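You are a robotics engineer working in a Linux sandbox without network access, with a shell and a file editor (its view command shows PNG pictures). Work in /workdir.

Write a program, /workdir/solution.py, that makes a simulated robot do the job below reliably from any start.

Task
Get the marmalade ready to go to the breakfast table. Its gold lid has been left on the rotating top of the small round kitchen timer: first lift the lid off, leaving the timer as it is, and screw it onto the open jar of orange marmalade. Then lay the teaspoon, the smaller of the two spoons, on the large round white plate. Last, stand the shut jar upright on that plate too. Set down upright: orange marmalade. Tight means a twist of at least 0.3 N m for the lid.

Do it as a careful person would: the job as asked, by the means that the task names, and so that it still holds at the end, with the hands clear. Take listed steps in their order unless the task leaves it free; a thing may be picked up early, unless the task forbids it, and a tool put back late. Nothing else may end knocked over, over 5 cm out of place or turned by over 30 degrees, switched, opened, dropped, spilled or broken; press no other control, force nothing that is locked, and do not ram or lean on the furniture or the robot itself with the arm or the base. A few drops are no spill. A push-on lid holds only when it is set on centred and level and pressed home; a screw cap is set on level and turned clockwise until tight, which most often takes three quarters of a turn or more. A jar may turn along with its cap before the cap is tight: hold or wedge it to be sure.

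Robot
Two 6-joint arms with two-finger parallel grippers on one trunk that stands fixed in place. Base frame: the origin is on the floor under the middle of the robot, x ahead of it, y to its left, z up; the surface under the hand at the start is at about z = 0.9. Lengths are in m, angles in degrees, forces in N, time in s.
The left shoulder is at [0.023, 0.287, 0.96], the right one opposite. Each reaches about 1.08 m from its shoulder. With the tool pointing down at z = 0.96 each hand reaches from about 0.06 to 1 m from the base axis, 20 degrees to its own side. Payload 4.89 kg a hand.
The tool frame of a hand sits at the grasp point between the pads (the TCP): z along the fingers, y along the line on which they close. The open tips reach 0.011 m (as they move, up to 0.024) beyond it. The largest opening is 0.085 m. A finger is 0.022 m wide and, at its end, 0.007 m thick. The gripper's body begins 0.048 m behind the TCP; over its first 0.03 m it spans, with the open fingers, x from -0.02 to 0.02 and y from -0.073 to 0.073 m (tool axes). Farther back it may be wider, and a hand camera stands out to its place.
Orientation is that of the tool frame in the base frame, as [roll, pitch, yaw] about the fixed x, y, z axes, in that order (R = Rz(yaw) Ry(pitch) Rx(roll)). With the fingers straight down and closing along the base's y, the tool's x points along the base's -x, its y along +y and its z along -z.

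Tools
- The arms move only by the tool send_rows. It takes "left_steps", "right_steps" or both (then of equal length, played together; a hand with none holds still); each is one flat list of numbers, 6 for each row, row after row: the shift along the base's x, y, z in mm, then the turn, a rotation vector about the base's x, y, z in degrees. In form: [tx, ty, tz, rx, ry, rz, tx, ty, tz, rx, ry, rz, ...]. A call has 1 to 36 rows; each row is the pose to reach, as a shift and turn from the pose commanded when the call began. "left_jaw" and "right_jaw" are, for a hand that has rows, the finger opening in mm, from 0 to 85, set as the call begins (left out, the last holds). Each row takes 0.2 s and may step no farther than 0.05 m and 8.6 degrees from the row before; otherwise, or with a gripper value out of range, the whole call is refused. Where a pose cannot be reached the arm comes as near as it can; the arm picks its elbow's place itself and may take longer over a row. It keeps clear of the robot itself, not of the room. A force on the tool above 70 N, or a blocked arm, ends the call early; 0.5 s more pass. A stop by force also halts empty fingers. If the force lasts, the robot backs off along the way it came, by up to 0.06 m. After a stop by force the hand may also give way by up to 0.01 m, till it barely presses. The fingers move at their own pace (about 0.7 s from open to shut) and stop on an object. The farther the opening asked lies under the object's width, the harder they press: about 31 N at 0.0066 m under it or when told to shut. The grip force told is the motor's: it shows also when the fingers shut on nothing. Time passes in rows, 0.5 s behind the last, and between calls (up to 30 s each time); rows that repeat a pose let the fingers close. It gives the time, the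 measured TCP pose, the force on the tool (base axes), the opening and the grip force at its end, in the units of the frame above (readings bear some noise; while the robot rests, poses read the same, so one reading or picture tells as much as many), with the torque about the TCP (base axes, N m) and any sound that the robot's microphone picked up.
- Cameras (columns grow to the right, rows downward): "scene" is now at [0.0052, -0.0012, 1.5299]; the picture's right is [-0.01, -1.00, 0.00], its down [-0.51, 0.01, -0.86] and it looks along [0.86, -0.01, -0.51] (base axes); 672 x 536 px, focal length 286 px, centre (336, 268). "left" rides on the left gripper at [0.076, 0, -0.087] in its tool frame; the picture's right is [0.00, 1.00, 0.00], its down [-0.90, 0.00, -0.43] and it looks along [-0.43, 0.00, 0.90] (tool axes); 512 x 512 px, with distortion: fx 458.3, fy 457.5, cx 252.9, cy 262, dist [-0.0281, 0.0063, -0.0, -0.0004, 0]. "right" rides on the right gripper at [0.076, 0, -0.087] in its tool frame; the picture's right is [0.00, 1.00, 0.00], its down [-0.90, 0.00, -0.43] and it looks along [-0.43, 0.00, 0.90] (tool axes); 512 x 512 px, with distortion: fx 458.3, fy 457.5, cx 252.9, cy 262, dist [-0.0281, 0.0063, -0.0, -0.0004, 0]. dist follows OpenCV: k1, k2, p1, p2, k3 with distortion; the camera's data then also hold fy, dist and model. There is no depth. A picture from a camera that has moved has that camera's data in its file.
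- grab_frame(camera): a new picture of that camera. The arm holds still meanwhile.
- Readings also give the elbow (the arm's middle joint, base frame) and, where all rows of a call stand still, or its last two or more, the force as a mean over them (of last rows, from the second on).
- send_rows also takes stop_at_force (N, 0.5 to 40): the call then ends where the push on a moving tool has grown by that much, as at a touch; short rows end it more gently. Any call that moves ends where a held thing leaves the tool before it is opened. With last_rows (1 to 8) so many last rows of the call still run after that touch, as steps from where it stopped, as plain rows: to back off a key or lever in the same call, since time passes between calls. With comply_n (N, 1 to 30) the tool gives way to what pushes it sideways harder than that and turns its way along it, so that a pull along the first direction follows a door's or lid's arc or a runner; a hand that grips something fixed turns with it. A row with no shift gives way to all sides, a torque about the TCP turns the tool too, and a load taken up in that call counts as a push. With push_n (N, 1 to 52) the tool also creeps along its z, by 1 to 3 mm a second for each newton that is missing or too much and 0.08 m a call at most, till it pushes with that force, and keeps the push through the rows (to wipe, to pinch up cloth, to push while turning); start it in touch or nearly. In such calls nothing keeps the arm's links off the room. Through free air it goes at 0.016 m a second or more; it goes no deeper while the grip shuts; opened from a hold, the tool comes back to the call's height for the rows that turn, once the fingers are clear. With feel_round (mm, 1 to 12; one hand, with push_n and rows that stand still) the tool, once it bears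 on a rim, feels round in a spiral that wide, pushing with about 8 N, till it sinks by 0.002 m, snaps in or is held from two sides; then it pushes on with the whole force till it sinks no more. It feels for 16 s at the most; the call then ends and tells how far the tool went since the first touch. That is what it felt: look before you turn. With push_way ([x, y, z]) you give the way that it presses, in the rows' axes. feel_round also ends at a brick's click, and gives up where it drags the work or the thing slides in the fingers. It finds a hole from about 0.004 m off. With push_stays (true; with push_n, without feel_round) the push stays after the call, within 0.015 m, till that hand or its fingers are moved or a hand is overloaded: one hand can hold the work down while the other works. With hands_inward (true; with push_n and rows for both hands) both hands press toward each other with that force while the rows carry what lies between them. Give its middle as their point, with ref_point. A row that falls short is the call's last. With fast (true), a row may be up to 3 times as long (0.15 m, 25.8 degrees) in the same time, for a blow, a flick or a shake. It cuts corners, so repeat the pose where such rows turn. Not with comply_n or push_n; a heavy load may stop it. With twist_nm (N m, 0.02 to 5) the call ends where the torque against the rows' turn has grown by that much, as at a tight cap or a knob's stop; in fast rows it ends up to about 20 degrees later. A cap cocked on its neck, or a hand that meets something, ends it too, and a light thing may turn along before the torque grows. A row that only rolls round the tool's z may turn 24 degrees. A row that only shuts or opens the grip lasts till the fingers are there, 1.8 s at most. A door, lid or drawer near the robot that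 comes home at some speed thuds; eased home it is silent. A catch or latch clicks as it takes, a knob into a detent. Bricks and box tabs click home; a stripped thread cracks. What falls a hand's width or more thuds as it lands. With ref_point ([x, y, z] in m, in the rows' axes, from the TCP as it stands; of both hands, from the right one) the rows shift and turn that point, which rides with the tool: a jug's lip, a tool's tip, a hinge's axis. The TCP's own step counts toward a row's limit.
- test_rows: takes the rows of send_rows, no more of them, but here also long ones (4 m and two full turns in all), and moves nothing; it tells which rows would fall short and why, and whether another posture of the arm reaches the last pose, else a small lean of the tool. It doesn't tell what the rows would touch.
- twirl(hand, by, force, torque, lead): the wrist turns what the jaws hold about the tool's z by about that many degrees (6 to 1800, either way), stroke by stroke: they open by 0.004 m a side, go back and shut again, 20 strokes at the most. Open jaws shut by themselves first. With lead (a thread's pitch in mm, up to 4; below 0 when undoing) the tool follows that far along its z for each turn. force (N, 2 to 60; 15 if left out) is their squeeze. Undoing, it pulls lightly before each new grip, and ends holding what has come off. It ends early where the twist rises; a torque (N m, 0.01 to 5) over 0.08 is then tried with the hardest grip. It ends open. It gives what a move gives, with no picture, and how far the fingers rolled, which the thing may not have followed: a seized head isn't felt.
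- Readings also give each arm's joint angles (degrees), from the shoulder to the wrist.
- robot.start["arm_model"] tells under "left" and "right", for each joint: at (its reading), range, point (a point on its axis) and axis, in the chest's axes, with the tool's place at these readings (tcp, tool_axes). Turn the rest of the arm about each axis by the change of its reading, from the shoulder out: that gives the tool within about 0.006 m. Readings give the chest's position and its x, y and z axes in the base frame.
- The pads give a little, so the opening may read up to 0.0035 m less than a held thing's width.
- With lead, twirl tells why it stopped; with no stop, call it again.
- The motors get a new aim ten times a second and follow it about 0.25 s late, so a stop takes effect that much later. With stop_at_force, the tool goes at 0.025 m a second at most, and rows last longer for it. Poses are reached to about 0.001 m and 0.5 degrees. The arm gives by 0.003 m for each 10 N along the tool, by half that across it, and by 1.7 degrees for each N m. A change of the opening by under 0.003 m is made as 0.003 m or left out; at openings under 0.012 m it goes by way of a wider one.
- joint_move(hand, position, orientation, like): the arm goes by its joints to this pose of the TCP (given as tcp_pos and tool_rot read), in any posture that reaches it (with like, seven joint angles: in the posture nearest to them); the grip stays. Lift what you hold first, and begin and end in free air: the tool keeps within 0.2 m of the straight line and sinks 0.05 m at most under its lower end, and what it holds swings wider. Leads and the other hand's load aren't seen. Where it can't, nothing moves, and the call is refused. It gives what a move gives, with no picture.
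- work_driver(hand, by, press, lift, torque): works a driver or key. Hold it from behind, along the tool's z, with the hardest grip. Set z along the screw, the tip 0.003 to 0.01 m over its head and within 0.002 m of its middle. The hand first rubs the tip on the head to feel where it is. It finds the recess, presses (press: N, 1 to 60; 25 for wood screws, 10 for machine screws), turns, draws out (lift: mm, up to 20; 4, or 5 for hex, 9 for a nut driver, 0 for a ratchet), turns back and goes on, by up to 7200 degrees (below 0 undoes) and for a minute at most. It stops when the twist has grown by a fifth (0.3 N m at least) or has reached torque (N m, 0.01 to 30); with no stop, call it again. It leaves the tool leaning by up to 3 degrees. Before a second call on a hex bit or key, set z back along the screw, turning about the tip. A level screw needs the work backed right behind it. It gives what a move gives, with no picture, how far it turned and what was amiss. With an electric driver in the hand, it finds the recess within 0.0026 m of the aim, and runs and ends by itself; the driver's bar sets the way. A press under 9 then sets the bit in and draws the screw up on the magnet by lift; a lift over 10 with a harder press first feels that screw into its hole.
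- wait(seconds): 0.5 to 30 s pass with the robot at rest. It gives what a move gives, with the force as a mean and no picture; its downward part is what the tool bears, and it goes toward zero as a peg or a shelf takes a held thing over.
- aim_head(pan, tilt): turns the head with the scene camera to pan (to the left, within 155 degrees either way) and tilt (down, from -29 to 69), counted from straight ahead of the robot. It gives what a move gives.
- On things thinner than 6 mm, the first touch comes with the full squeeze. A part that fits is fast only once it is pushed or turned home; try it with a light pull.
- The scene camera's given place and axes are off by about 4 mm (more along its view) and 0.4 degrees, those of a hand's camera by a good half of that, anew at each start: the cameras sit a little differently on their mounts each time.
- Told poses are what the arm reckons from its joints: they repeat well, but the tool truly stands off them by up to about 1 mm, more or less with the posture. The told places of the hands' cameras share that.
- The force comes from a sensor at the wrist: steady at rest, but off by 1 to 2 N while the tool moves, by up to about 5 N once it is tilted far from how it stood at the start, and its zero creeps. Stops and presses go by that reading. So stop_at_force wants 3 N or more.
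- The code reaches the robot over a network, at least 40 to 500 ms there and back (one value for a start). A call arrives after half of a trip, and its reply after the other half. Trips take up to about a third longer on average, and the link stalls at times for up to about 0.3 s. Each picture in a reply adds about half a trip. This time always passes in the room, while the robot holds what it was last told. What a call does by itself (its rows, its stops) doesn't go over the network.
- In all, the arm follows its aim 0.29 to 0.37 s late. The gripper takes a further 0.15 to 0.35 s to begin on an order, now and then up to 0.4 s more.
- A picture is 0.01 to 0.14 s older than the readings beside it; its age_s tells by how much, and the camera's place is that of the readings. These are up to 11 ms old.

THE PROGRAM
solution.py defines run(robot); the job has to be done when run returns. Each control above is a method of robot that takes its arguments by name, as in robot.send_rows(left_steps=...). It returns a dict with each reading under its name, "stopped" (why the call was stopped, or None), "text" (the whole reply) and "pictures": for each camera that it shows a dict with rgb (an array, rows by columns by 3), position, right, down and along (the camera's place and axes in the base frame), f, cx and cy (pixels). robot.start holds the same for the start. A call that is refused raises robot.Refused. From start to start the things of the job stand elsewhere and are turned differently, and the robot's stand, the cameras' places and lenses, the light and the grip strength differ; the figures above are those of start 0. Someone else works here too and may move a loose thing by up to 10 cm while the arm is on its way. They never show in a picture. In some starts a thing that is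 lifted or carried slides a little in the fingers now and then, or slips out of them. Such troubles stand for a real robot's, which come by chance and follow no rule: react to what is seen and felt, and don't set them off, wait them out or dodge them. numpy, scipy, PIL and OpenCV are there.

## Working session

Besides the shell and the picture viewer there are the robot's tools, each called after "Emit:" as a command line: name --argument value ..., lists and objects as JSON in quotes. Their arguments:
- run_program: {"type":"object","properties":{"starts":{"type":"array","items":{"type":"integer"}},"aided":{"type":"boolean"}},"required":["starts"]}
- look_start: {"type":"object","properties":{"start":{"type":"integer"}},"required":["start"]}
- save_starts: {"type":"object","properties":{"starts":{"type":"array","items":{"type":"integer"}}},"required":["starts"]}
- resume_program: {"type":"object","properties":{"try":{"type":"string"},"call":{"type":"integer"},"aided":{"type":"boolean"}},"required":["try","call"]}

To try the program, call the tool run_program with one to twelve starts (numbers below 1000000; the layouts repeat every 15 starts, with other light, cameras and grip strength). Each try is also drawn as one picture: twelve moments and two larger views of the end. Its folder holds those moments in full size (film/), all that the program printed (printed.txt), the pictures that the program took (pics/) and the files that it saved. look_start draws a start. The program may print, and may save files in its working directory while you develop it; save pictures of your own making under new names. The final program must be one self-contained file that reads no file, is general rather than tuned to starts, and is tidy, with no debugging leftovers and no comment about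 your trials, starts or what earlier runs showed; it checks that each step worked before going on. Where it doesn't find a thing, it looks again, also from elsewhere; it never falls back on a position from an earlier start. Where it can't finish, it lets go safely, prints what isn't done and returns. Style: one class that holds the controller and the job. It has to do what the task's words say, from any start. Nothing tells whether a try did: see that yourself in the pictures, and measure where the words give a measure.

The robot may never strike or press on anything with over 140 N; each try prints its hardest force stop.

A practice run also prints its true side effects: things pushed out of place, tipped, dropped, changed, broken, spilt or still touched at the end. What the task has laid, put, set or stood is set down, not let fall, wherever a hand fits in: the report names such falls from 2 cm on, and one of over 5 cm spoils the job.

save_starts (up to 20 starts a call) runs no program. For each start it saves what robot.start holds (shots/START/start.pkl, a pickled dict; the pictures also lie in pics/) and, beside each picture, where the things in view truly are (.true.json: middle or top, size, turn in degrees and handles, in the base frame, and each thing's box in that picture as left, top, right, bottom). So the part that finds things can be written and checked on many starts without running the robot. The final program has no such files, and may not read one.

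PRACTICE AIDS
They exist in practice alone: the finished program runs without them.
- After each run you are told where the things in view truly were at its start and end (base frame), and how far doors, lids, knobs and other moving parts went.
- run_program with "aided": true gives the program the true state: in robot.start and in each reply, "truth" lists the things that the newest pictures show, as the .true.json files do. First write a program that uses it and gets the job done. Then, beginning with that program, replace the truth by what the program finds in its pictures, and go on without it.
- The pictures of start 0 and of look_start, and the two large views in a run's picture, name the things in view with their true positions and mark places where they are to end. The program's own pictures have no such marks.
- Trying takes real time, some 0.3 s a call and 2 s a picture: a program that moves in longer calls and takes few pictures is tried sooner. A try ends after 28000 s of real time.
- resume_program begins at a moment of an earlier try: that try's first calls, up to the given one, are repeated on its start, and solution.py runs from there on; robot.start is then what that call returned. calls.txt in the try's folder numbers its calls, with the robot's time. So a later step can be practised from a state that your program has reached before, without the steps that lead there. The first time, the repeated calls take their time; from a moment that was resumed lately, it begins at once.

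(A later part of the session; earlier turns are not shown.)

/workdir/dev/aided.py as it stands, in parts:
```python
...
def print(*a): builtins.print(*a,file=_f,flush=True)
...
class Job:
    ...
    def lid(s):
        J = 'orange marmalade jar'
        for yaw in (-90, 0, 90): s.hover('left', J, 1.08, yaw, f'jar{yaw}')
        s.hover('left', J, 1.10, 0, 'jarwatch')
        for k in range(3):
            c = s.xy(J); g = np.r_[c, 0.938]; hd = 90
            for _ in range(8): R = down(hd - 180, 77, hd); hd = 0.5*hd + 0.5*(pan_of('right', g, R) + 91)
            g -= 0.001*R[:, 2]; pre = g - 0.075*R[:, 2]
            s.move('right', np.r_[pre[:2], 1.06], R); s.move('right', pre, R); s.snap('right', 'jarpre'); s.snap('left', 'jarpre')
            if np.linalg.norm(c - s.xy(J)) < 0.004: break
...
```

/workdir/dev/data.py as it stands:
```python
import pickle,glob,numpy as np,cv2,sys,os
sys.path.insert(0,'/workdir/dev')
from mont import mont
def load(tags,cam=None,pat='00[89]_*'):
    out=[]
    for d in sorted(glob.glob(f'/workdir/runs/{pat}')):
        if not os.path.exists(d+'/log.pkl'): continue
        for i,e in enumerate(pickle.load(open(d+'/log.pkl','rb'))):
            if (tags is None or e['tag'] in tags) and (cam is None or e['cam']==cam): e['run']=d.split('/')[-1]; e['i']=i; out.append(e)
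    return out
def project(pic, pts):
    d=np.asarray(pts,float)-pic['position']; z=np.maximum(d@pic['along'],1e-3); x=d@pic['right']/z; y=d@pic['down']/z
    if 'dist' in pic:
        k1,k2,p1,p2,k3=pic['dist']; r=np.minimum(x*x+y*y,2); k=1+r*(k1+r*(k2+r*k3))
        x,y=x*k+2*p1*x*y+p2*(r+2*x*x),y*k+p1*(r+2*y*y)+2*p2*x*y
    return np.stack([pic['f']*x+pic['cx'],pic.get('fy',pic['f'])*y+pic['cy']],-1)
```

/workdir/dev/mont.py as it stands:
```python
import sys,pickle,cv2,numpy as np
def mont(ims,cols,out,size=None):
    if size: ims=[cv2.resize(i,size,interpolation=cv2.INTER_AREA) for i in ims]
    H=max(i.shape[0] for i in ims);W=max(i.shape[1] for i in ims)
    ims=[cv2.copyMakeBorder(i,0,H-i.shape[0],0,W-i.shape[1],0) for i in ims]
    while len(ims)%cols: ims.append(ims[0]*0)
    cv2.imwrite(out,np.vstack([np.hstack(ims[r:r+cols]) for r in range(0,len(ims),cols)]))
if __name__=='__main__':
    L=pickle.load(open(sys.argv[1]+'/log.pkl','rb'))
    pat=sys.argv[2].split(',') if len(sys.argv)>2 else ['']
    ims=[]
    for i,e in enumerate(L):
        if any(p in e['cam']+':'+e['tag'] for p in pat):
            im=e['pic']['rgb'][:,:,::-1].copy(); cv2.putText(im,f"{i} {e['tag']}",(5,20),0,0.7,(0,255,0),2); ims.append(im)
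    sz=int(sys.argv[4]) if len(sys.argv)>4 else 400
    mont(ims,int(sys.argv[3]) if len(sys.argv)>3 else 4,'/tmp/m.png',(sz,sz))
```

View /tmp/m.png

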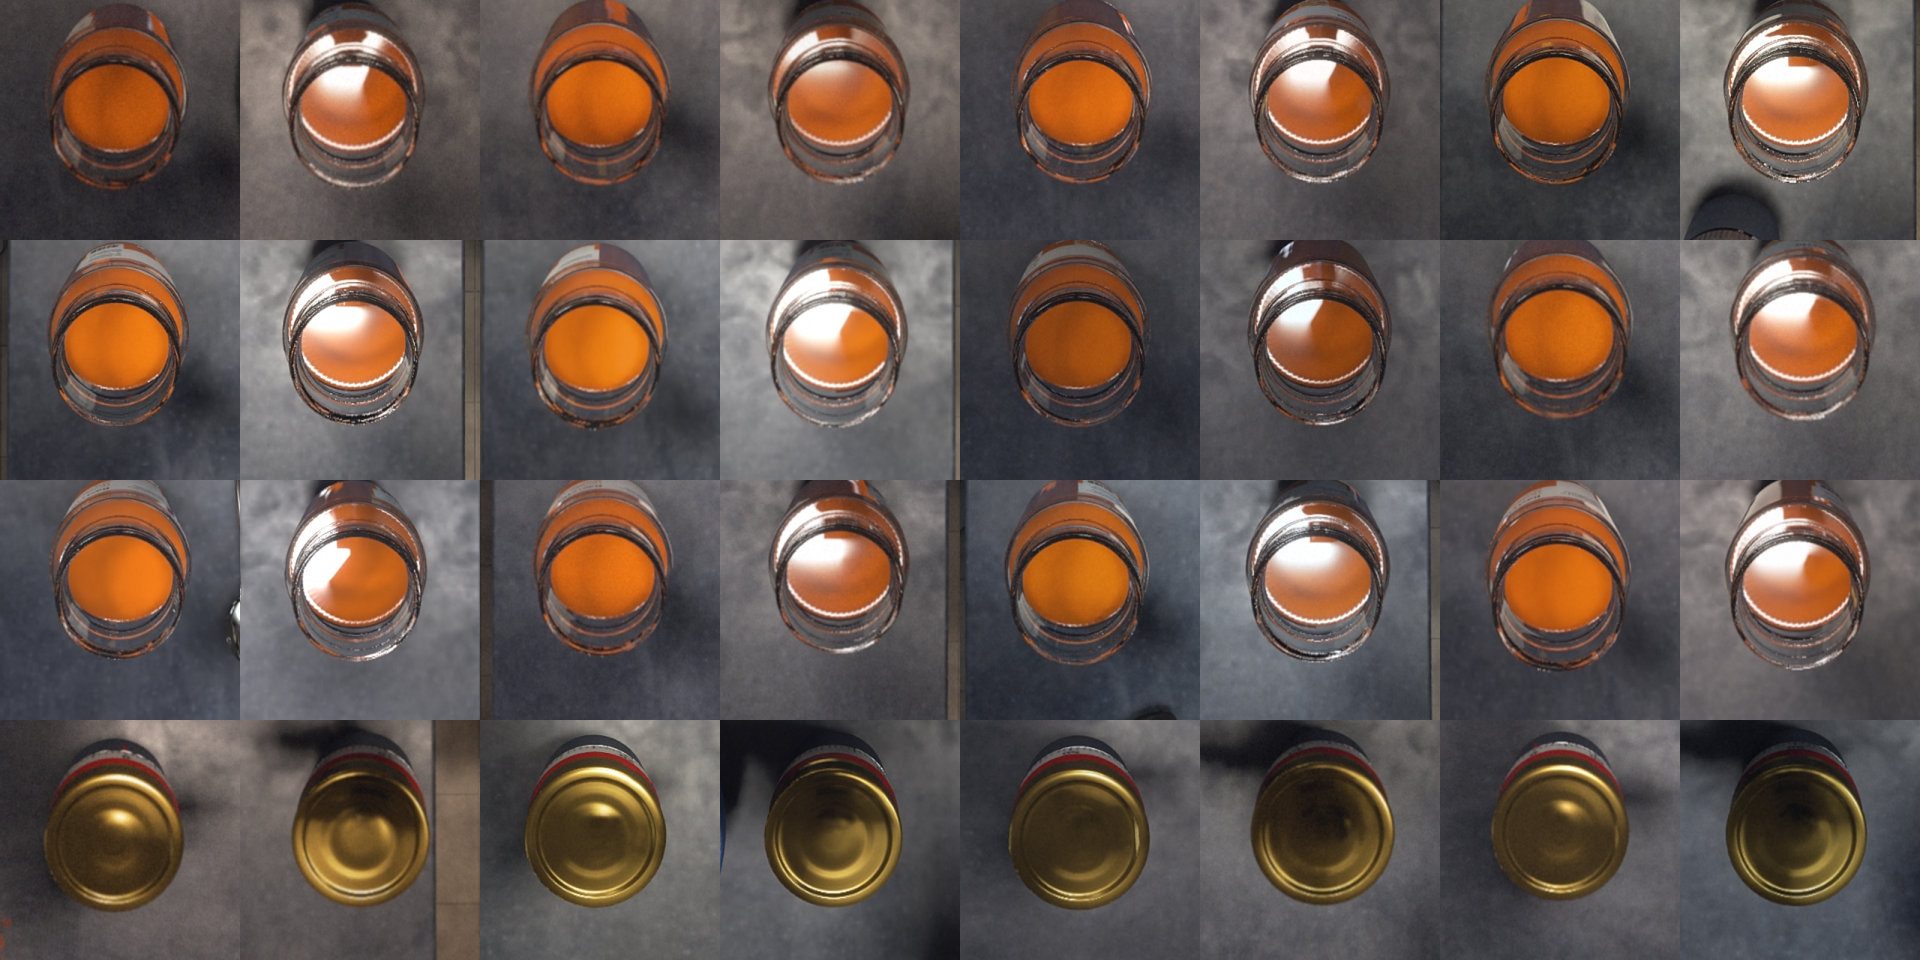

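```bash
cd /workdir; cat > dev/t1.py <<'E'
import sys; sys.path.insert(0,'/workdir/dev')
from data import *
# average aligned jar picture
D=load(['jar-90','jar0','jar90','jarheld'])
def rect(e,c,z,res=0.0002,n=250):
    pic=e['pic']; d=c-pic['position'][:2]; u=d/np.linalg.norm(d); v=np.array([-u[1],u[0]])
    g=np.arange(-n,n)*res; P=c+g[:,None,None]*u+g[None,:,None]*v
    uv=project(pic,np.dstack([P,np.full(P.shape[:2],z)])).astype(np.float32)
    return cv2.remap(pic['rgb'][:,:,::-1],uv[...,0],uv[...,1],cv2.INTER_CUBIC)
def edge(im):
    g=cv2.GaussianBlur(np.log(im.astype(np.float32)+20),(0,0),1.5); m=np.sqrt((cv2.Sobel(g,-1,1,0)**2+cv2.Sobel(g,-1,0,1)**2).sum(2)); return np.tanh(m/0.8)
out=[]
for D,name,z in ((D,'orange marmalade jar',1.003),(load(['lid0','lid90']),'lid',0.971)):
    ims=[rect(e,np.array(e['truth'][name]['centre'][:2]),z) for e in D]; E=[edge(i) for i in ims]
    ref=E[0]
    for it in range(3):
        A=[];B=[]
        for im,ed in zip(ims,E):
            w=np.eye(2,3,dtype=np.float32)
            r=cv2.matchTemplate(ed,ref[50:-50,50:-50],cv2.TM_CCOEFF_NORMED); y,x=np.unravel_index(r.argmax(),r.shape); w[:,2]=x-50,y-50
            try: _,w=cv2.findTransformECC(ref,ed,w,cv2.MOTION_AFFINE)
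            except Exception: pass
            A.append(w)
        m=np.mean([np.vstack([w,[0,0,1]]) for w in A],0)
        A=[(np.vstack([w,[0,0,1]])@np.linalg.inv(m))[:2] for w in A]
        W=lambda i,w: cv2.warpAffine(i,w,(500,500),flags=cv2.WARP_INVERSE_MAP|cv2.INTER_LINEAR)
        ref=np.mean([W(ed,w) for ed,w in zip(E,A)],0).astype(np.float32); col=np.mean([W(i,w) for i,w in zip(ims,A)],0)
    out+=[col.astype(np.uint8),cv2.cvtColor((ref*255).astype(np.uint8),cv2.COLOR_GRAY2BGR)]
    for nm,prof in (('col',ref[:,245:255].mean(1)),('row',ref[245:255].mean(0))):
        print(name,nm,[(round((i-250)*0.2,1),round(float(prof[i]),2)) for i in range(2,498) if prof[i]==prof[i-2:i+3].max() and prof[i]>0.3])
mont(out,4,'/tmp/m.png')
E
python3 dev/t1.py
```

```text
orange marmalade jar col [(-48.6, 0.32), (-48.0, 0.33), (-46.2, 0.3), (-44.0, 0.56), (-42.8, 0.49), (-40.2, 0.74), (-33.8, 0.63), (-33.0, 0.65), (-31.4, 0.59), (-29.2, 0.75), (-27.4, 0.61), (-25.6, 0.94), (9.8, 0.7), (11.0, 0.83), (14.0, 0.8), (15.2, 0.83), (16.8, 0.79), (18.2, 0.68), (23.0, 0.59), (24.4, 0.67), (26.4, 0.75)]
orange marmalade jar row [(-28.2, 0.83), (-26.4, 0.92), (-24.2, 0.58), (-21.4, 0.91), (19.4, 0.88), (21.8, 0.54), (24.4, 0.91), (26.2, 0.89)]
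lid col [(-45.0, 0.58), (-39.6, 0.9), (-36.4, 0.95), (-34.2, 0.64), (-30.2, 0.79), (-27.4, 0.86), (-23.8, 0.51), (-19.2, 0.39), (-15.0, 0.49), (-9.8, 0.49), (12.6, 0.67), (16.0, 0.49), (21.0, 0.99), (22.6, 0.97), (23.6, 0.94), (24.8, 0.95), (26.4, 0.46), (28.0, 0.88)]
lid row [(-30.2, 0.88), (-26.8, 0.38), (-25.6, 0.71), (-24.4, 0.73), (-23.2, 0.45), (13.6, 0.3), (22.2, 0.84), (23.6, 0.82), (28.0, 0.89)]
```

View /tmp/m.png

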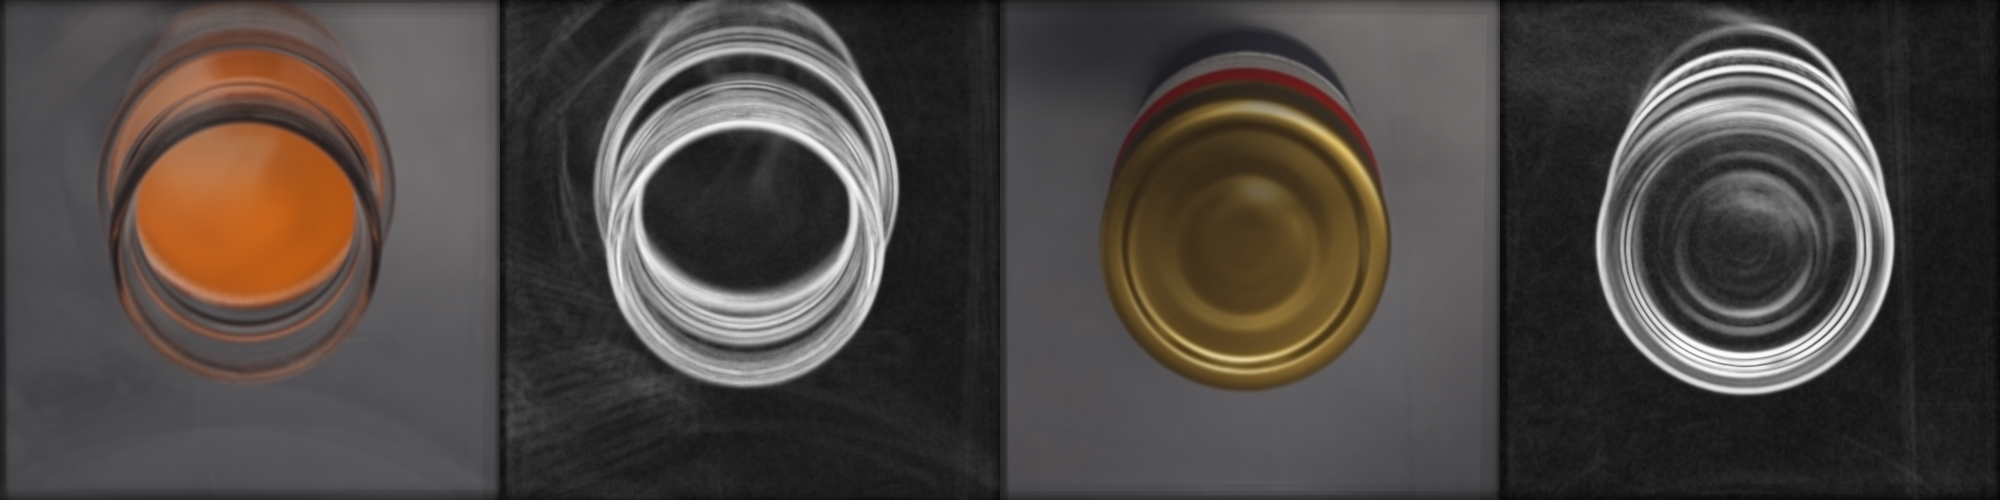

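```bash
cd /workdir; cat > dev/vis.py <<'E'
import cv2
import numpy as np
from scipy import ndimage
from scipy.spatial.transform import Rotation

COUNTER = 0.9
JAR_RADIUS, JAR_HEIGHT, SHUT_HEIGHT = 0.036, 0.103, 0.1065
LID_RADIUS, LID_HEIGHT = 0.0304, 0.014
TIMER_HEIGHT = 0.057
PLATE_RADIUS, PLATE_HEIGHT, WELL_RADIUS, WELL_FLOOR = 0.134, 0.025, 0.073, 0.006
SPOON_LENGTH = 0.14
UP = np.array([0.0, 0.0, 1.0])

def unit(degrees):
    return np.stack([np.cos(np.radians(degrees)), np.sin(np.radians(degrees))], -1)
def bearing(vector):
    return float(np.degrees(np.arctan2(vector[1], vector[0])))
def wrap(degrees):
    return (degrees + 180) % 360 - 180
def at(xy, z):
    xy = np.asarray(xy, float)
    return np.concatenate([xy, np.broadcast_to(np.asarray(z, float)[..., None], xy.shape[:-1] + (1,))], -1)
def grid(span, step):
    ticks = np.arange(-round(span / step), round(span / step) + 1) * step
    return np.stack(np.meshgrid(ticks, ticks, indexing="ij"), -1)

def project(pic, points):
    rays = (points - pic["position"]).astype(np.float32)
    x, y, depth = np.moveaxis(rays @ np.float32([pic["right"], pic["down"], pic["along"]]).T, -1, 0)
    depth = np.maximum(depth, 1e-3)
    x, y = x / depth, y / depth
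    k1, k2, p1, p2, k3 = np.float32(pic.get("dist", np.zeros(5)))
    r = np.minimum(x * x + y * y, 2)
    k = 1 + r * (k1 + r * (k2 + r * k3))
    x, y = x * k + 2 * p1 * x * y + p2 * (r + 2 * x * x), y * k + p1 * (r + 2 * y * y) + 2 * p2 * x * y
    return np.float32(pic["f"] * x + pic["cx"]), np.float32(pic.get("fy", pic["f"]) * y + pic["cy"])

def sample(pic, image, points):
    return cv2.remap(image, *project(pic, points), cv2.INTER_LINEAR, borderValue=(np.nan,) * 4)

def blur(image, sigma):
    return cv2.GaussianBlur(image, (0, 0), sigma)

def colours(pic, sigma=0.8):
    return blur(np.float32(pic["rgb"]), sigma)

def goldness(pic):
    r, g, b = np.moveaxis(colours(pic), -1, 0)
    return np.minimum(g - b, 2.2 * g - 1.1 * r - 0.6 * b) / (r + g + b + 40)

def orangeness(pic):
    r, g, b = np.moveaxis(colours(pic), -1, 0)
    return np.minimum(1.2 * (g - b), r - g) / (r + g + b + 40)

def lightness(pic, channel=None):
    rgb = colours(pic)
    return np.log((rgb.min(2) if channel is None else rgb[..., channel]) + 15)

def edginess(pic):
    log = np.log(colours(pic) + 20)
    return np.sqrt((cv2.Sobel(log, -1, 1, 0) ** 2 + cv2.Sobel(log, -1, 0, 1) ** 2).sum(2))

def fit_arcs(pic, arcs, guess, span, fine=0.0002, detail=False):
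    """arcs: (image, radius, z, first angle, last angle); angle 0 points away from the camera."""
    centre = np.asarray(guess, float)
    step = span / 14
    while True:
        step = max(step, fine)
        shifts = centre + grid(span, step).reshape(-1, 1, 2)
        away = bearing(centre - pic["position"][:2])
        gap = max(step, 3 * fine)
        parts = []
        for image, radius, z, first, last in arcs:
            ways = unit(away + np.arange(first, last + 1, 4))
            inside, outside = (sample(pic, image, at(shifts + (radius + side) * ways, z)) for side in (-gap, gap))
            parts.append(np.nan_to_num(np.tanh(inside - outside)))
        scores = np.hstack(parts).mean(1)
        best = scores.argmax()
        centre = shifts[best, 0]
        if step <= fine:
            return centre, float(scores[best])
        span, step = 2.5 * step, step / 3

def fit_mouth(pic, guess, span=0.015):
    red, edges = lightness(pic, 0) / 0.6, np.minimum(blur(edginess(pic), 1.0), 1.2) / 0.6
    rim = COUNTER + JAR_HEIGHT
    arcs = [(red, 0.0247, rim - 0.0005, 112, 248), (red, 0.0247, rim - 0.0205, -60, 60),
            (edges, 0.0275, rim - 0.001, -76, 76)]
    return fit_arcs(pic, arcs, guess, span)

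def fit_lid(pic, guess, top, span=0.015):
    gold = goldness(pic) / 0.1
    arcs = [(gold, 0.0295, top - 0.002, -92, 92), (gold, LID_RADIUS, top - LID_HEIGHT, 116, 244)]
    return fit_arcs(pic, arcs, guess, span)

def fit_plate(pic, guess, span=0.04):
    return fit_arcs(pic, [(lightness(pic) / 0.4, PLATE_RADIUS, COUNTER + PLATE_HEIGHT - 0.001, 0, 359)], guess, span, fine=0.0008)
E
cat > dev/t2.py <<'E'
import sys,time; sys.path.insert(0,'/workdir/dev')
from data import load
from vis import *
from collections import defaultdict
rng=np.random.default_rng(0)
D=load(['jar-90','jar0','jar90','jarheld','jarwatch','jarat','lid0','lid90','lidloose','shut','lidat','lidgrip','lidup','lidover'],'left')
R=defaultdict(list)
for e in D:
    pic=e['pic']; n='orange marmalade jar' if e['tag'].startswith('jar') else 'lid'
    t=e['truth'][n]; c=np.array(t['centre'][:2]); g=c+rng.uniform(-.01,.01,2)
    if e['tag']=='shut': t=e['truth']['orange marmalade jar']; c=np.array(t['centre'][:2]); g=c+0.005; top=1.0065
    else: top=t['foot_top_z'][1]
    p,s=fit_mouth(pic,g) if n!='lid' else fit_lid(pic,g,top)
    a=e['now']['left_tool_rot'][2]-180; err=(p-c)*1000
    R[e['run']].append((e['tag'],err@unit(a),err@unit(a+90),s))
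for k,v in R.items():
    print(k[4:],' '.join(f"{t[3:] if t!='shut' else 'sh'}:{x:.1f},{y:.1f}({s*10:.0f})" for t,x,y,s in v[:15]))
E
time python3 dev/t2.py
```

```text
start1 -90:2.3,-2.3(5) 0:1.9,-2.2(4) 90:2.2,-2.7(6) watch:1.6,-2.4(4) at:1.4,-2.0(4) held:1.8,-1.9(4) 0:1.8,-2.7(7) 90:1.9,-2.4(6) at:2.3,-2.1(7) grip:2.2,-2.4(6) up:2.9,-2.5(6) over:2.8,-2.3(6) loose:2.3,-2.3(5) sh:2.5,-2.5(6) sh:2.5,-2.6(7)
start10 -90:0.4,0.0(6) 0:0.4,-0.2(7) 90:0.3,0.1(7) watch:0.4,-0.1(7) at:0.1,0.0(6) held:-0.4,0.2(6) 0:0.8,-0.2(5) 90:0.3,0.0(6) at:-0.4,0.5(5) grip:-0.3,0.5(5) up:-0.2,-0.0(4) over:0.5,-0.0(5) loose:0.5,0.1(6) sh:0.4,-0.6(6) sh:0.4,-0.6(6)
start11 -90:0.2,0.0(6) 0:0.0,-0.4(7) 90:-0.1,-0.6(7) watch:0.1,-0.2(7) at:0.2,-0.4(6) held:-0.3,-0.0(6) 0:0.4,-0.4(6) 90:-0.3,-0.5(6) at:0.3,0.5(4) grip:-0.4,-1.1(4) up:-0.2,-0.8(5) over:-0.6,-0.2(4) loose:-0.2,0.1(6) sh:-0.2,-0.7(6) sh:0.0,-0.7(6)
start12 -90:-1.9,-1.6(4) 0:0.5,-2.0(5) 90:-0.1,-2.8(5) watch:0.1,-1.6(5) at:-1.5,-2.5(4) held:-0.0,-1.8(5) 0:-0.5,-2.1(8) 90:-0.8,-2.1(8) at:-1.0,-1.7(5) grip:-1.1,-1.5(4) up:1.6,-1.9(4) over:2.0,-1.5(4) loose:-0.3,-1.8(5) sh:-0.7,-2.5(7) sh:-0.5,-2.3(7)
start14 -90:1.4,-1.8(7) 0:1.1,-2.3(7) 90:0.6,-2.8(7) watch:1.3,-2.6(7) at:1.3,-2.4(6) held:1.2,-2.8(7) 0:1.6,-3.1(8) 90:0.2,-3.1(6) at:0.0,-2.8(6) grip:0.0,-2.4(5) up:-0.4,-2.8(5) over:-2.2,-2.7(4) loose:-0.2,-2.4(6) sh:0.6,-2.8(7) sh:0.6,-2.9(6)
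start2 -90:2.4,-1.8(6) 0:1.7,-2.3(7) 90:1.6,-2.3(6) watch:1.5,-2.1(7) at:1.6,-1.9(6) held:1.6,-2.2(6) 0:2.2,-2.6(7) 90:1.3,-1.9(6) at:0.8,-1.7(6) grip:0.8,-1.5(5) up:1.3,-1.2(6) over:0.6,-1.8(5) loose:1.7,-1.6(6) sh:1.6,-2.6(7) sh:1.7,-2.8(7)
start3 -90:1.9,-0.6(5) 0:1.1,-0.4(4) 90:-0.2,-0.9(4) watch:1.0,-0.4(5) at:-1.0,-1.2(4) held:-1.2,-1.5(5) 0:0.5,-0.6(8) 90:0.2,-0.1(8) at:0.7,0.0(6) grip:0.7,-0.2(6) up:0.4,0.1(6) over:-0.5,0.4(7) loose:0.8,0.4(5) sh:0.0,-1.1(6) sh:0.0,-0.9(6)
start4 -90:-4.5,-0.0(5) 0:-4.5,1.1(4) 90:-3.6,1.2(4) watch:-4.4,0.0(5) at:-4.6,0.7(5) held:-4.3,1.0(5) 0:-3.1,0.9(7) 90:-2.4,0.8(6) at:1.2,1.0(4) grip:1.2,0.6(4) up:1.6,0.8(4) over:1.7,0.9(5) loose:0.1,0.9(6) sh:-1.1,1.1(5) sh:-1.1,0.9(5)
start5 -90:-1.7,-0.4(6) 0:-1.0,-0.3(6) 90:-1.0,-1.5(6) watch:-0.9,-0.8(6) at:-1.2,-0.6(5) held:-1.5,-0.6(6) 0:-1.0,-0.8(7) 90:-1.2,-1.5(8) at:-1.8,-1.3(7) grip:-1.6,-1.5(7) up:-1.1,-0.8(6) over:-0.8,-1.0(6) loose:-1.4,-0.8(6) sh:-0.1,-0.9(7) sh:-0.5,-0.5(7)
start6 -90:-2.7,0.7(6) 0:-2.8,-0.4(7) 90:-3.9,-0.5(7) watch:-2.8,-0.3(7) at:-2.8,-0.5(6) held:-2.9,-0.6(7) 0:-1.3,0.4(5) 90:-3.5,-1.4(4) at:-3.7,-1.7(3) grip:-3.6,-2.0(3) up:-4.0,-1.5(4) over:-6.2,0.1(3) loose:-5.5,-0.5(5) sh:-2.5,-0.6(6) sh:-2.8,-0.6(5)
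start7 -90:-1.3,-1.2(4) 0:0.3,-1.9(5) 90:-0.3,-1.3(5) watch:-1.9,-3.1(5) at:-1.9,-2.6(5) held:-0.2,-1.1(5) 0:-0.4,-2.4(8) 90:-1.3,-1.7(8) at:-1.3,-1.7(5) grip:-1.2,-1.7(5) up:-1.2,-1.7(5) over:-0.5,-1.7(4) loose:-1.2,-1.1(6) sh:-1.0,-2.3(7) sh:-0.7,-2.5(6)
start8 -90:1.0,-0.7(5) 0:0.6,-1.7(4) 90:-0.1,-1.0(3) watch:1.1,-2.5(4) at:1.0,-1.8(4) held:0.2,-1.4(4) 0:2.2,-1.6(7) 90:1.4,-1.3(6) at:4.6,-0.9(4) grip:1.1,-0.7(5) up:5.3,-0.8(4) over:5.2,-0.7(4) loose:2.9,-1.6(5) sh:2.0,-1.8(5) sh:1.6,-1.6(5)
start9 -90:0.0,-0.6(6) 0:-0.2,-0.1(6) 90:0.3,-0.4(6) watch:0.0,-0.2(6) at:-0.5,0.2(5) held:0.3,-0.2(5) 0:0.1,-0.5(8) 90:0.3,-0.3(8) at:0.6,-0.4(7) grip:0.5,-0.7(7) up:0.4,-0.8(6) over:0.0,-0.7(7) loose:-0.4,-0.3(6) sh:0.2,-0.6(7) sh:0.2,-0.5(7)
real	0m2.216s
user	0m2.294s
sys	0m0.101s
```

```bash
cd /workdir; cat > dev/t3.py <<'E'
import sys,time; sys.path.insert(0,'/workdir/dev')
from data import load,mont
from vis import *
D=load(['lid0','lidat','lidover','lidloose'],'left')
ims=[];ms=[]
for e in D:
    if e['run'][4:] in('start4','start6') :
        pic=e['pic']; t=e['truth']['lid']; c=np.array(t['centre'][:2]); a=bearing(c-pic['position'][:2])
        G=grid(0.045,0.000375); P=c+G[...,:1]*unit(a)+G[...,1:]*unit(a+90)
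        ims.append(np.nan_to_num(sample(pic,np.float32(pic['rgb'][:,:,::-1]),at(P,t['foot_top_z'][1]))).astype(np.uint8))
        g=np.nan_to_num(sample(pic,goldness(pic),at(P,t['foot_top_z'][1])))
        ms.append(cv2.applyColorMap(np.clip((g+0.1)*600,0,255).astype(np.uint8),cv2.COLORMAP_TURBO))
mont(ims+ms,8,'/tmp/m.png')
E
python3 dev/t3.py
```

```text
(no output)
```

View /tmp/m.png

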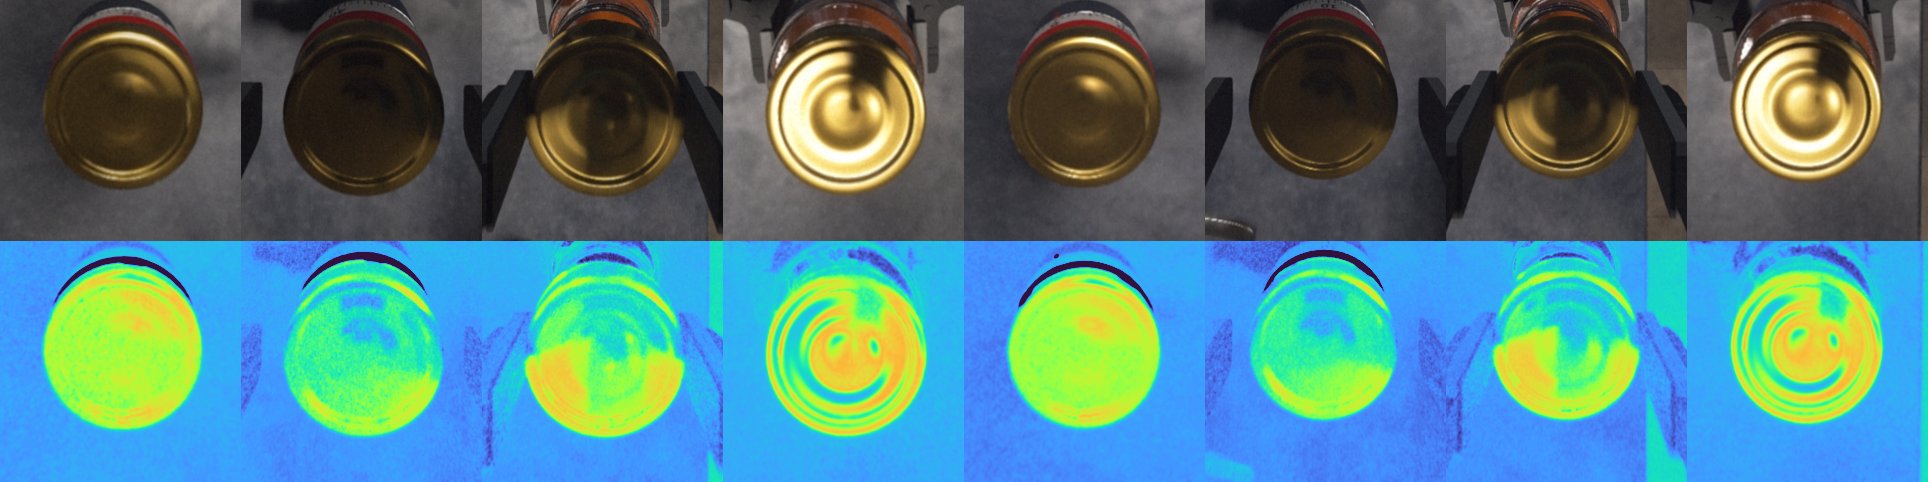

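```bash
cd /workdir; python3 - <<'E'
s=open('dev/vis.py').read()
i=s.index('def fit_arcs')
s=s[:i]+'''def fit_arcs(pic, arcs, guess, span, fine=0.0002, depth=0.008):
    """arcs: (image, radius, height, first angle, last angle); angle 0 points away from the camera."""
    centre = np.asarray(guess, float)
    step, deep = span / 12, np.linspace(-depth, depth, 3 if depth else 1)
    while True:
        step = max(step, fine)
        ray = centre - pic["position"]
        tries = centre + at(grid(span, step), 0).reshape(-1, 1, 3) + deep[:, None] * ray / -ray[2]
        tries = tries.reshape(-1, 1, 3)
        gap = max(step, 3 * fine)
        parts = []
        for image, radius, height, first, last in arcs:
            ways = unit(bearing(ray) + np.arange(first, last + 1, 4))
            inside, outside = (sample(pic, image, tries + at((radius + side) * ways, height)) for side in (-gap, gap))
            parts.append(np.nan_to_num(np.tanh(inside - outside)))
        scores = np.hstack(parts).mean(1)
        centre = tries[scores.argmax(), 0]
        if step <= fine:
            return centre, float(scores.max())
        span, step, depth = 2.5 * step, step / 2.5, depth * 0.7
        deep = np.linspace(-depth, depth, 9 if depth else 1)

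PM=dict(a=0.0247,b=0.0247,bz=-0.0205,c=0.0275,cz=-0.001)
PL=dict(a=0.0295,az=-0.002,b=0.0304,bz=-0.014)
def fit_mouth(pic, guess, span=0.015):
    red, edges = lightness(pic, 0) / 0.6, np.minimum(blur(edginess(pic), 1.0), 1.2) / 0.6
    arcs = [(red, PM['a'], -0.0005, 112, 248), (red, PM['b'], PM['bz'], -60, 60),
            (edges, PM['c'], PM['cz'], -76, 76)]
    return fit_arcs(pic, arcs, guess, span)

def fit_lid(pic, guess, span=0.015):
    gold = np.clip(goldness(pic), -0.08, 0.16) / 0.1
    arcs = [(gold, PL['a'], PL['az'], -92, 92), (gold, PL['b'], PL['bz'], 116, 244)]
    return fit_arcs(pic, arcs, guess, span)

def fit_plate(pic, guess, span=0.04):
    return fit_arcs(pic, [(lightness(pic) / 0.4, PLATE_RADIUS, 0, 0, 359)], guess, span, fine=0.0008, depth=0)

def on_level(pic, point, z):
    ray = point - pic["position"]
    return pic["position"] + ray * (z - pic["position"][2]) / ray[2]
'''
open('dev/vis.py','w').write(s)
E
cat > dev/t2.py <<'E'
import sys,time; sys.path.insert(0,'/workdir/dev')
from data import load
from vis import *
import vis
from collections import defaultdict
D=load(['jar-90','jar0','jar90','jarheld','jarwatch','jarat','lid0','lid90','lidloose','shut','lidat','lidgrip','lidup','lidover'],'left')
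def ev(kind,show=False):
    rng=np.random.default_rng(0); R=defaultdict(list)
    for e in D:
        pic=e['pic']; n='orange marmalade jar' if e['tag'].startswith('jar') else 'lid'
        if kind and (n=='lid')!=(kind=='lid'): continue
        t=e['truth'][n]; c=np.r_[t['centre'][:2],t['foot_top_z'][1] if n!='lid' else t['centre'][2]+0.007]
        if e['tag']=='shut':
            t=e['truth']['orange marmalade jar']; c=np.r_[t['centre'][:2],1.0065]
            if t['tilt']>3 or t['centre'][2]<0.94: continue
        g=c+np.r_[rng.uniform(-.01,.01,2),0]
        p,s=fit_mouth(pic,g) if n!='lid' else fit_lid(pic,g)
        a=e['now']['left_tool_rot'][2]-180; err=(on_level(pic,p,c[2])-c)[:2]*1000
        R[e['run']].append((e['tag'],err@unit(a),err@unit(a+90),(p-c)[2]*1000,s))
    A=[np.array([x[1:] for x in v]) for v in R.values()]
    if show:
        for k,v in R.items(): print(k[9:],' '.join(f"{t[3:5] if t!='shut' else 'sh'}:{x:.1f},{y:.1f},{z:.0f}" for t,x,y,z,s in v[:14]))
    return np.vstack(A).mean(0).round(3), np.vstack([a-a.mean(0) for a in A]).std(0).round(2), np.vstack(A)[:,3].min().round(2)
if __name__=='__main__':
  for kind,P,steps in (('jar',PM,dict(a=3e-4,b=3e-4,bz=7e-4,c=3e-4)),('lid',PL,dict(a=3e-4,az=7e-4,bz=7e-4))):
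    best=ev(kind); print(kind,best)
    for it in range(2):
      for k,d in steps.items():
        for sg in (1,-1):
            while True:
                P[k]+=sg*d; r=ev(kind)
                if r[0][3]>best[0][3]+0.001: best=r
                else: P[k]-=sg*d; break
    print(P,best)
  ev(None,True)
E
time python3 dev/t2.py
```

```text
jar (array([-0.129, -1.057,  4.298,  0.69 ]), array([0.33, 0.27, 0.53, 0.04]), np.float64(0.52))
{'a': 0.024399999999999998, 'b': 0.0247, 'bz': -0.0205, 'c': 0.0275, 'cz': -0.001} (array([-0.295, -1.061,  5.25 ,  0.693]), array([0.33, 0.27, 0.62, 0.04]), np.float64(0.53))
lid (array([ 0.097, -1.134, -0.431,  0.669]), array([0.61, 0.35, 1.31, 0.07]), np.float64(0.37))
{'a': 0.0295, 'az': -0.002, 'b': 0.0304, 'bz': -0.014} (array([ 0.097, -1.134, -0.431,  0.669]), array([0.61, 0.35, 1.31, 0.07]), np.float64(0.37))
1 -9:1.8,-2.3,4 0:1.9,-2.4,4 90:1.8,-2.5,4 wa:1.4,-2.5,4 at:1.4,-2.5,6 he:2.0,-2.4,4 0:2.1,-2.8,-3 90:2.0,-2.6,-3 at:2.3,-2.3,-1 gr:2.4,-2.2,-1 up:3.0,-2.6,0 ov:2.7,-2.2,0 lo:4.6,-2.8,-8 sh:2.7,-2.5,-0
10 -9:0.0,0.0,4 0:-0.0,-0.3,3 90:-0.0,0.0,3 wa:0.0,-0.2,4 at:-0.1,-0.3,4 he:-0.4,-0.1,3 0:0.5,0.1,-5 90:0.3,0.2,-3 at:-0.3,0.2,-2 gr:-0.2,0.2,-2 up:-0.0,-0.5,-2 ov:0.3,-0.2,-1 lo:0.7,0.2,-1 sh:0.3,-0.3,-3
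11 -9:-0.2,0.1,3 0:-0.2,-0.4,1 90:-0.3,-0.5,3 wa:-0.2,-0.4,2 at:-0.2,-0.4,3 he:-0.7,0.0,3 0:0.5,-0.2,-4 90:-0.1,-0.5,-4 at:-0.4,-0.4,-3 gr:-0.4,-0.9,-2 up:-0.1,-1.1,-2 ov:-0.5,-0.8,-2 lo:-0.0,0.2,-1 sh:-0.3,-0.8,-2
12 -9:-0.4,-2.0,8 0:-0.5,-2.2,8 90:-1.2,-2.5,7 wa:-0.8,-2.1,8 at:-0.8,-2.2,8 he:-1.0,-2.2,7 0:-0.5,-2.0,0 90:-0.7,-2.3,1 at:0.1,-1.9,2 gr:0.2,-1.9,2 up:0.5,-2.1,3 ov:0.5,-1.7,3 lo:-0.3,-2.0,4 sh:-0.4,-2.4,2
14 -9:0.9,-1.9,4 0:0.9,-2.5,4 90:0.4,-2.9,3 wa:1.0,-2.7,4 at:1.0,-2.8,4 he:1.0,-2.9,4 0:1.7,-2.9,-3 90:-0.1,-2.9,-3 at:0.0,-2.6,-1 gr:0.1,-2.5,-1 up:-0.4,-2.7,-1 ov:-0.0,-2.8,-2 lo:0.6,-2.4,-0 sh:0.6,-2.6,-2
2 -9:2.0,-1.8,3 0:1.4,-2.3,4 90:1.4,-2.3,3 wa:1.4,-2.1,4 at:1.4,-2.2,5 he:1.3,-2.3,4 0:2.1,-2.5,-4 90:1.2,-2.0,-4 at:0.7,-1.7,-2 gr:0.6,-1.6,-2 up:1.3,-1.5,-1 ov:0.7,-2.0,-2 lo:1.8,-1.5,-1 sh:1.7,-2.7,-1
3 -9:0.8,-0.7,7 0:0.3,-0.4,7 90:0.1,-0.2,7 wa:0.1,-0.3,7 at:0.2,-0.6,8 he:-0.1,-0.4,7 0:0.6,-0.5,0 90:0.3,-0.1,0 at:1.0,0.1,1 gr:1.1,-0.2,1 up:1.5,-0.0,2 ov:0.4,0.4,1 lo:2.5,0.3,-5 sh:0.1,-1.0,2
4 -9:-3.4,0.1,9 0:-3.0,1.1,9 90:-2.3,0.7,9 wa:-3.5,1.2,9 at:-3.6,1.1,9 he:-3.1,1.4,9 0:-2.9,1.0,2 90:-1.9,1.0,3 at:-0.6,0.8,4 gr:-0.6,0.6,4 up:-0.3,0.6,4 ov:0.8,0.8,6 lo:-1.4,1.1,5 sh:-2.8,1.0,4
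5 -9:-2.1,-0.3,3 0:-1.1,-0.3,3 90:-1.3,-1.5,3 wa:-1.1,-0.8,4 at:-1.2,-0.9,5 he:-1.7,-0.6,4 0:-1.0,-0.8,-4 90:-1.1,-1.5,-3 at:-1.5,-1.2,-1 gr:-1.5,-1.4,-1 up:-1.2,-0.7,-1 ov:-0.8,-1.0,-0 lo:-0.7,-0.8,0 sh:-0.3,-0.8,-1
6 -9:-2.9,0.7,1 0:-2.9,-0.5,1 90:-4.1,-0.5,1 wa:-2.9,-0.4,3 at:-3.0,-0.5,3 he:-3.0,-0.5,1 0:-2.2,0.1,-6 90:-4.1,-0.7,-5 at:-4.5,-0.8,-4 gr:-4.5,-1.0,-4 up:-4.2,-0.6,-3 ov:-4.8,-0.2,-4 lo:-4.0,-0.3,-3 sh:-2.5,-0.4,-4
7 -9:0.1,-1.6,7 0:-0.7,-2.1,7 90:-1.4,-1.5,6 wa:-1.1,-2.2,7 at:-1.3,-2.3,8 he:-0.9,-2.0,7 0:-0.3,-2.4,0 90:-1.2,-1.6,0 at:-0.9,-1.6,1 gr:-0.8,-1.7,1 up:-0.7,-1.7,1 ov:-0.3,-1.4,2 lo:1.1,-1.5,-4 sh:-0.8,-2.5,2
8 -9:2.5,-0.9,9 0:2.1,-1.2,9 90:1.4,-1.3,8 wa:2.0,-1.5,9 at:2.0,-1.6,11 he:1.7,-1.2,9 0:2.6,-1.8,2 90:1.8,-1.3,3 at:2.9,-1.0,3 gr:3.1,-0.9,3 up:2.9,-0.7,3 ov:3.7,-0.9,4 lo:2.1,-1.4,4 sh:2.2,-2.0,4
9 -9:-0.2,-0.5,4 0:-0.4,-0.2,5 90:-0.0,-0.2,4 wa:-0.2,-0.3,5 at:-0.4,-0.3,6 he:-0.2,-0.2,6 0:0.4,-0.6,-2 90:0.3,-0.4,-1 at:0.6,-0.3,0 gr:0.8,-0.7,0 up:0.5,-0.8,0 ov:0.1,-0.8,0 lo:0.2,-0.2,1 sh:0.2,-0.5,0
real	1m22.481s
user	1m22.541s
sys	0m0.128s
```

```bash
cd /workdir && ls dev runs shots | head -80
```

```text
dev:
aided.py
base.py
data.py
e1.py
e2.py
e3.py
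e4.py
e5.py
e6.py
mont.py
t1.py
t2.py
t3.py
vis.py

runs:
002_start0
003_start0
004_start0
005_start0
006_start0
007_start0
008_start1
009_start10
009_start11
009_start12
009_start14
009_start2
009_start3
009_start4
009_start5
009_start6
009_start7
009_start8
009_start9

shots:
0
1
10
11
12
13
14
15
16
17
18
19
2
3
4
5
6
7
8
9
```

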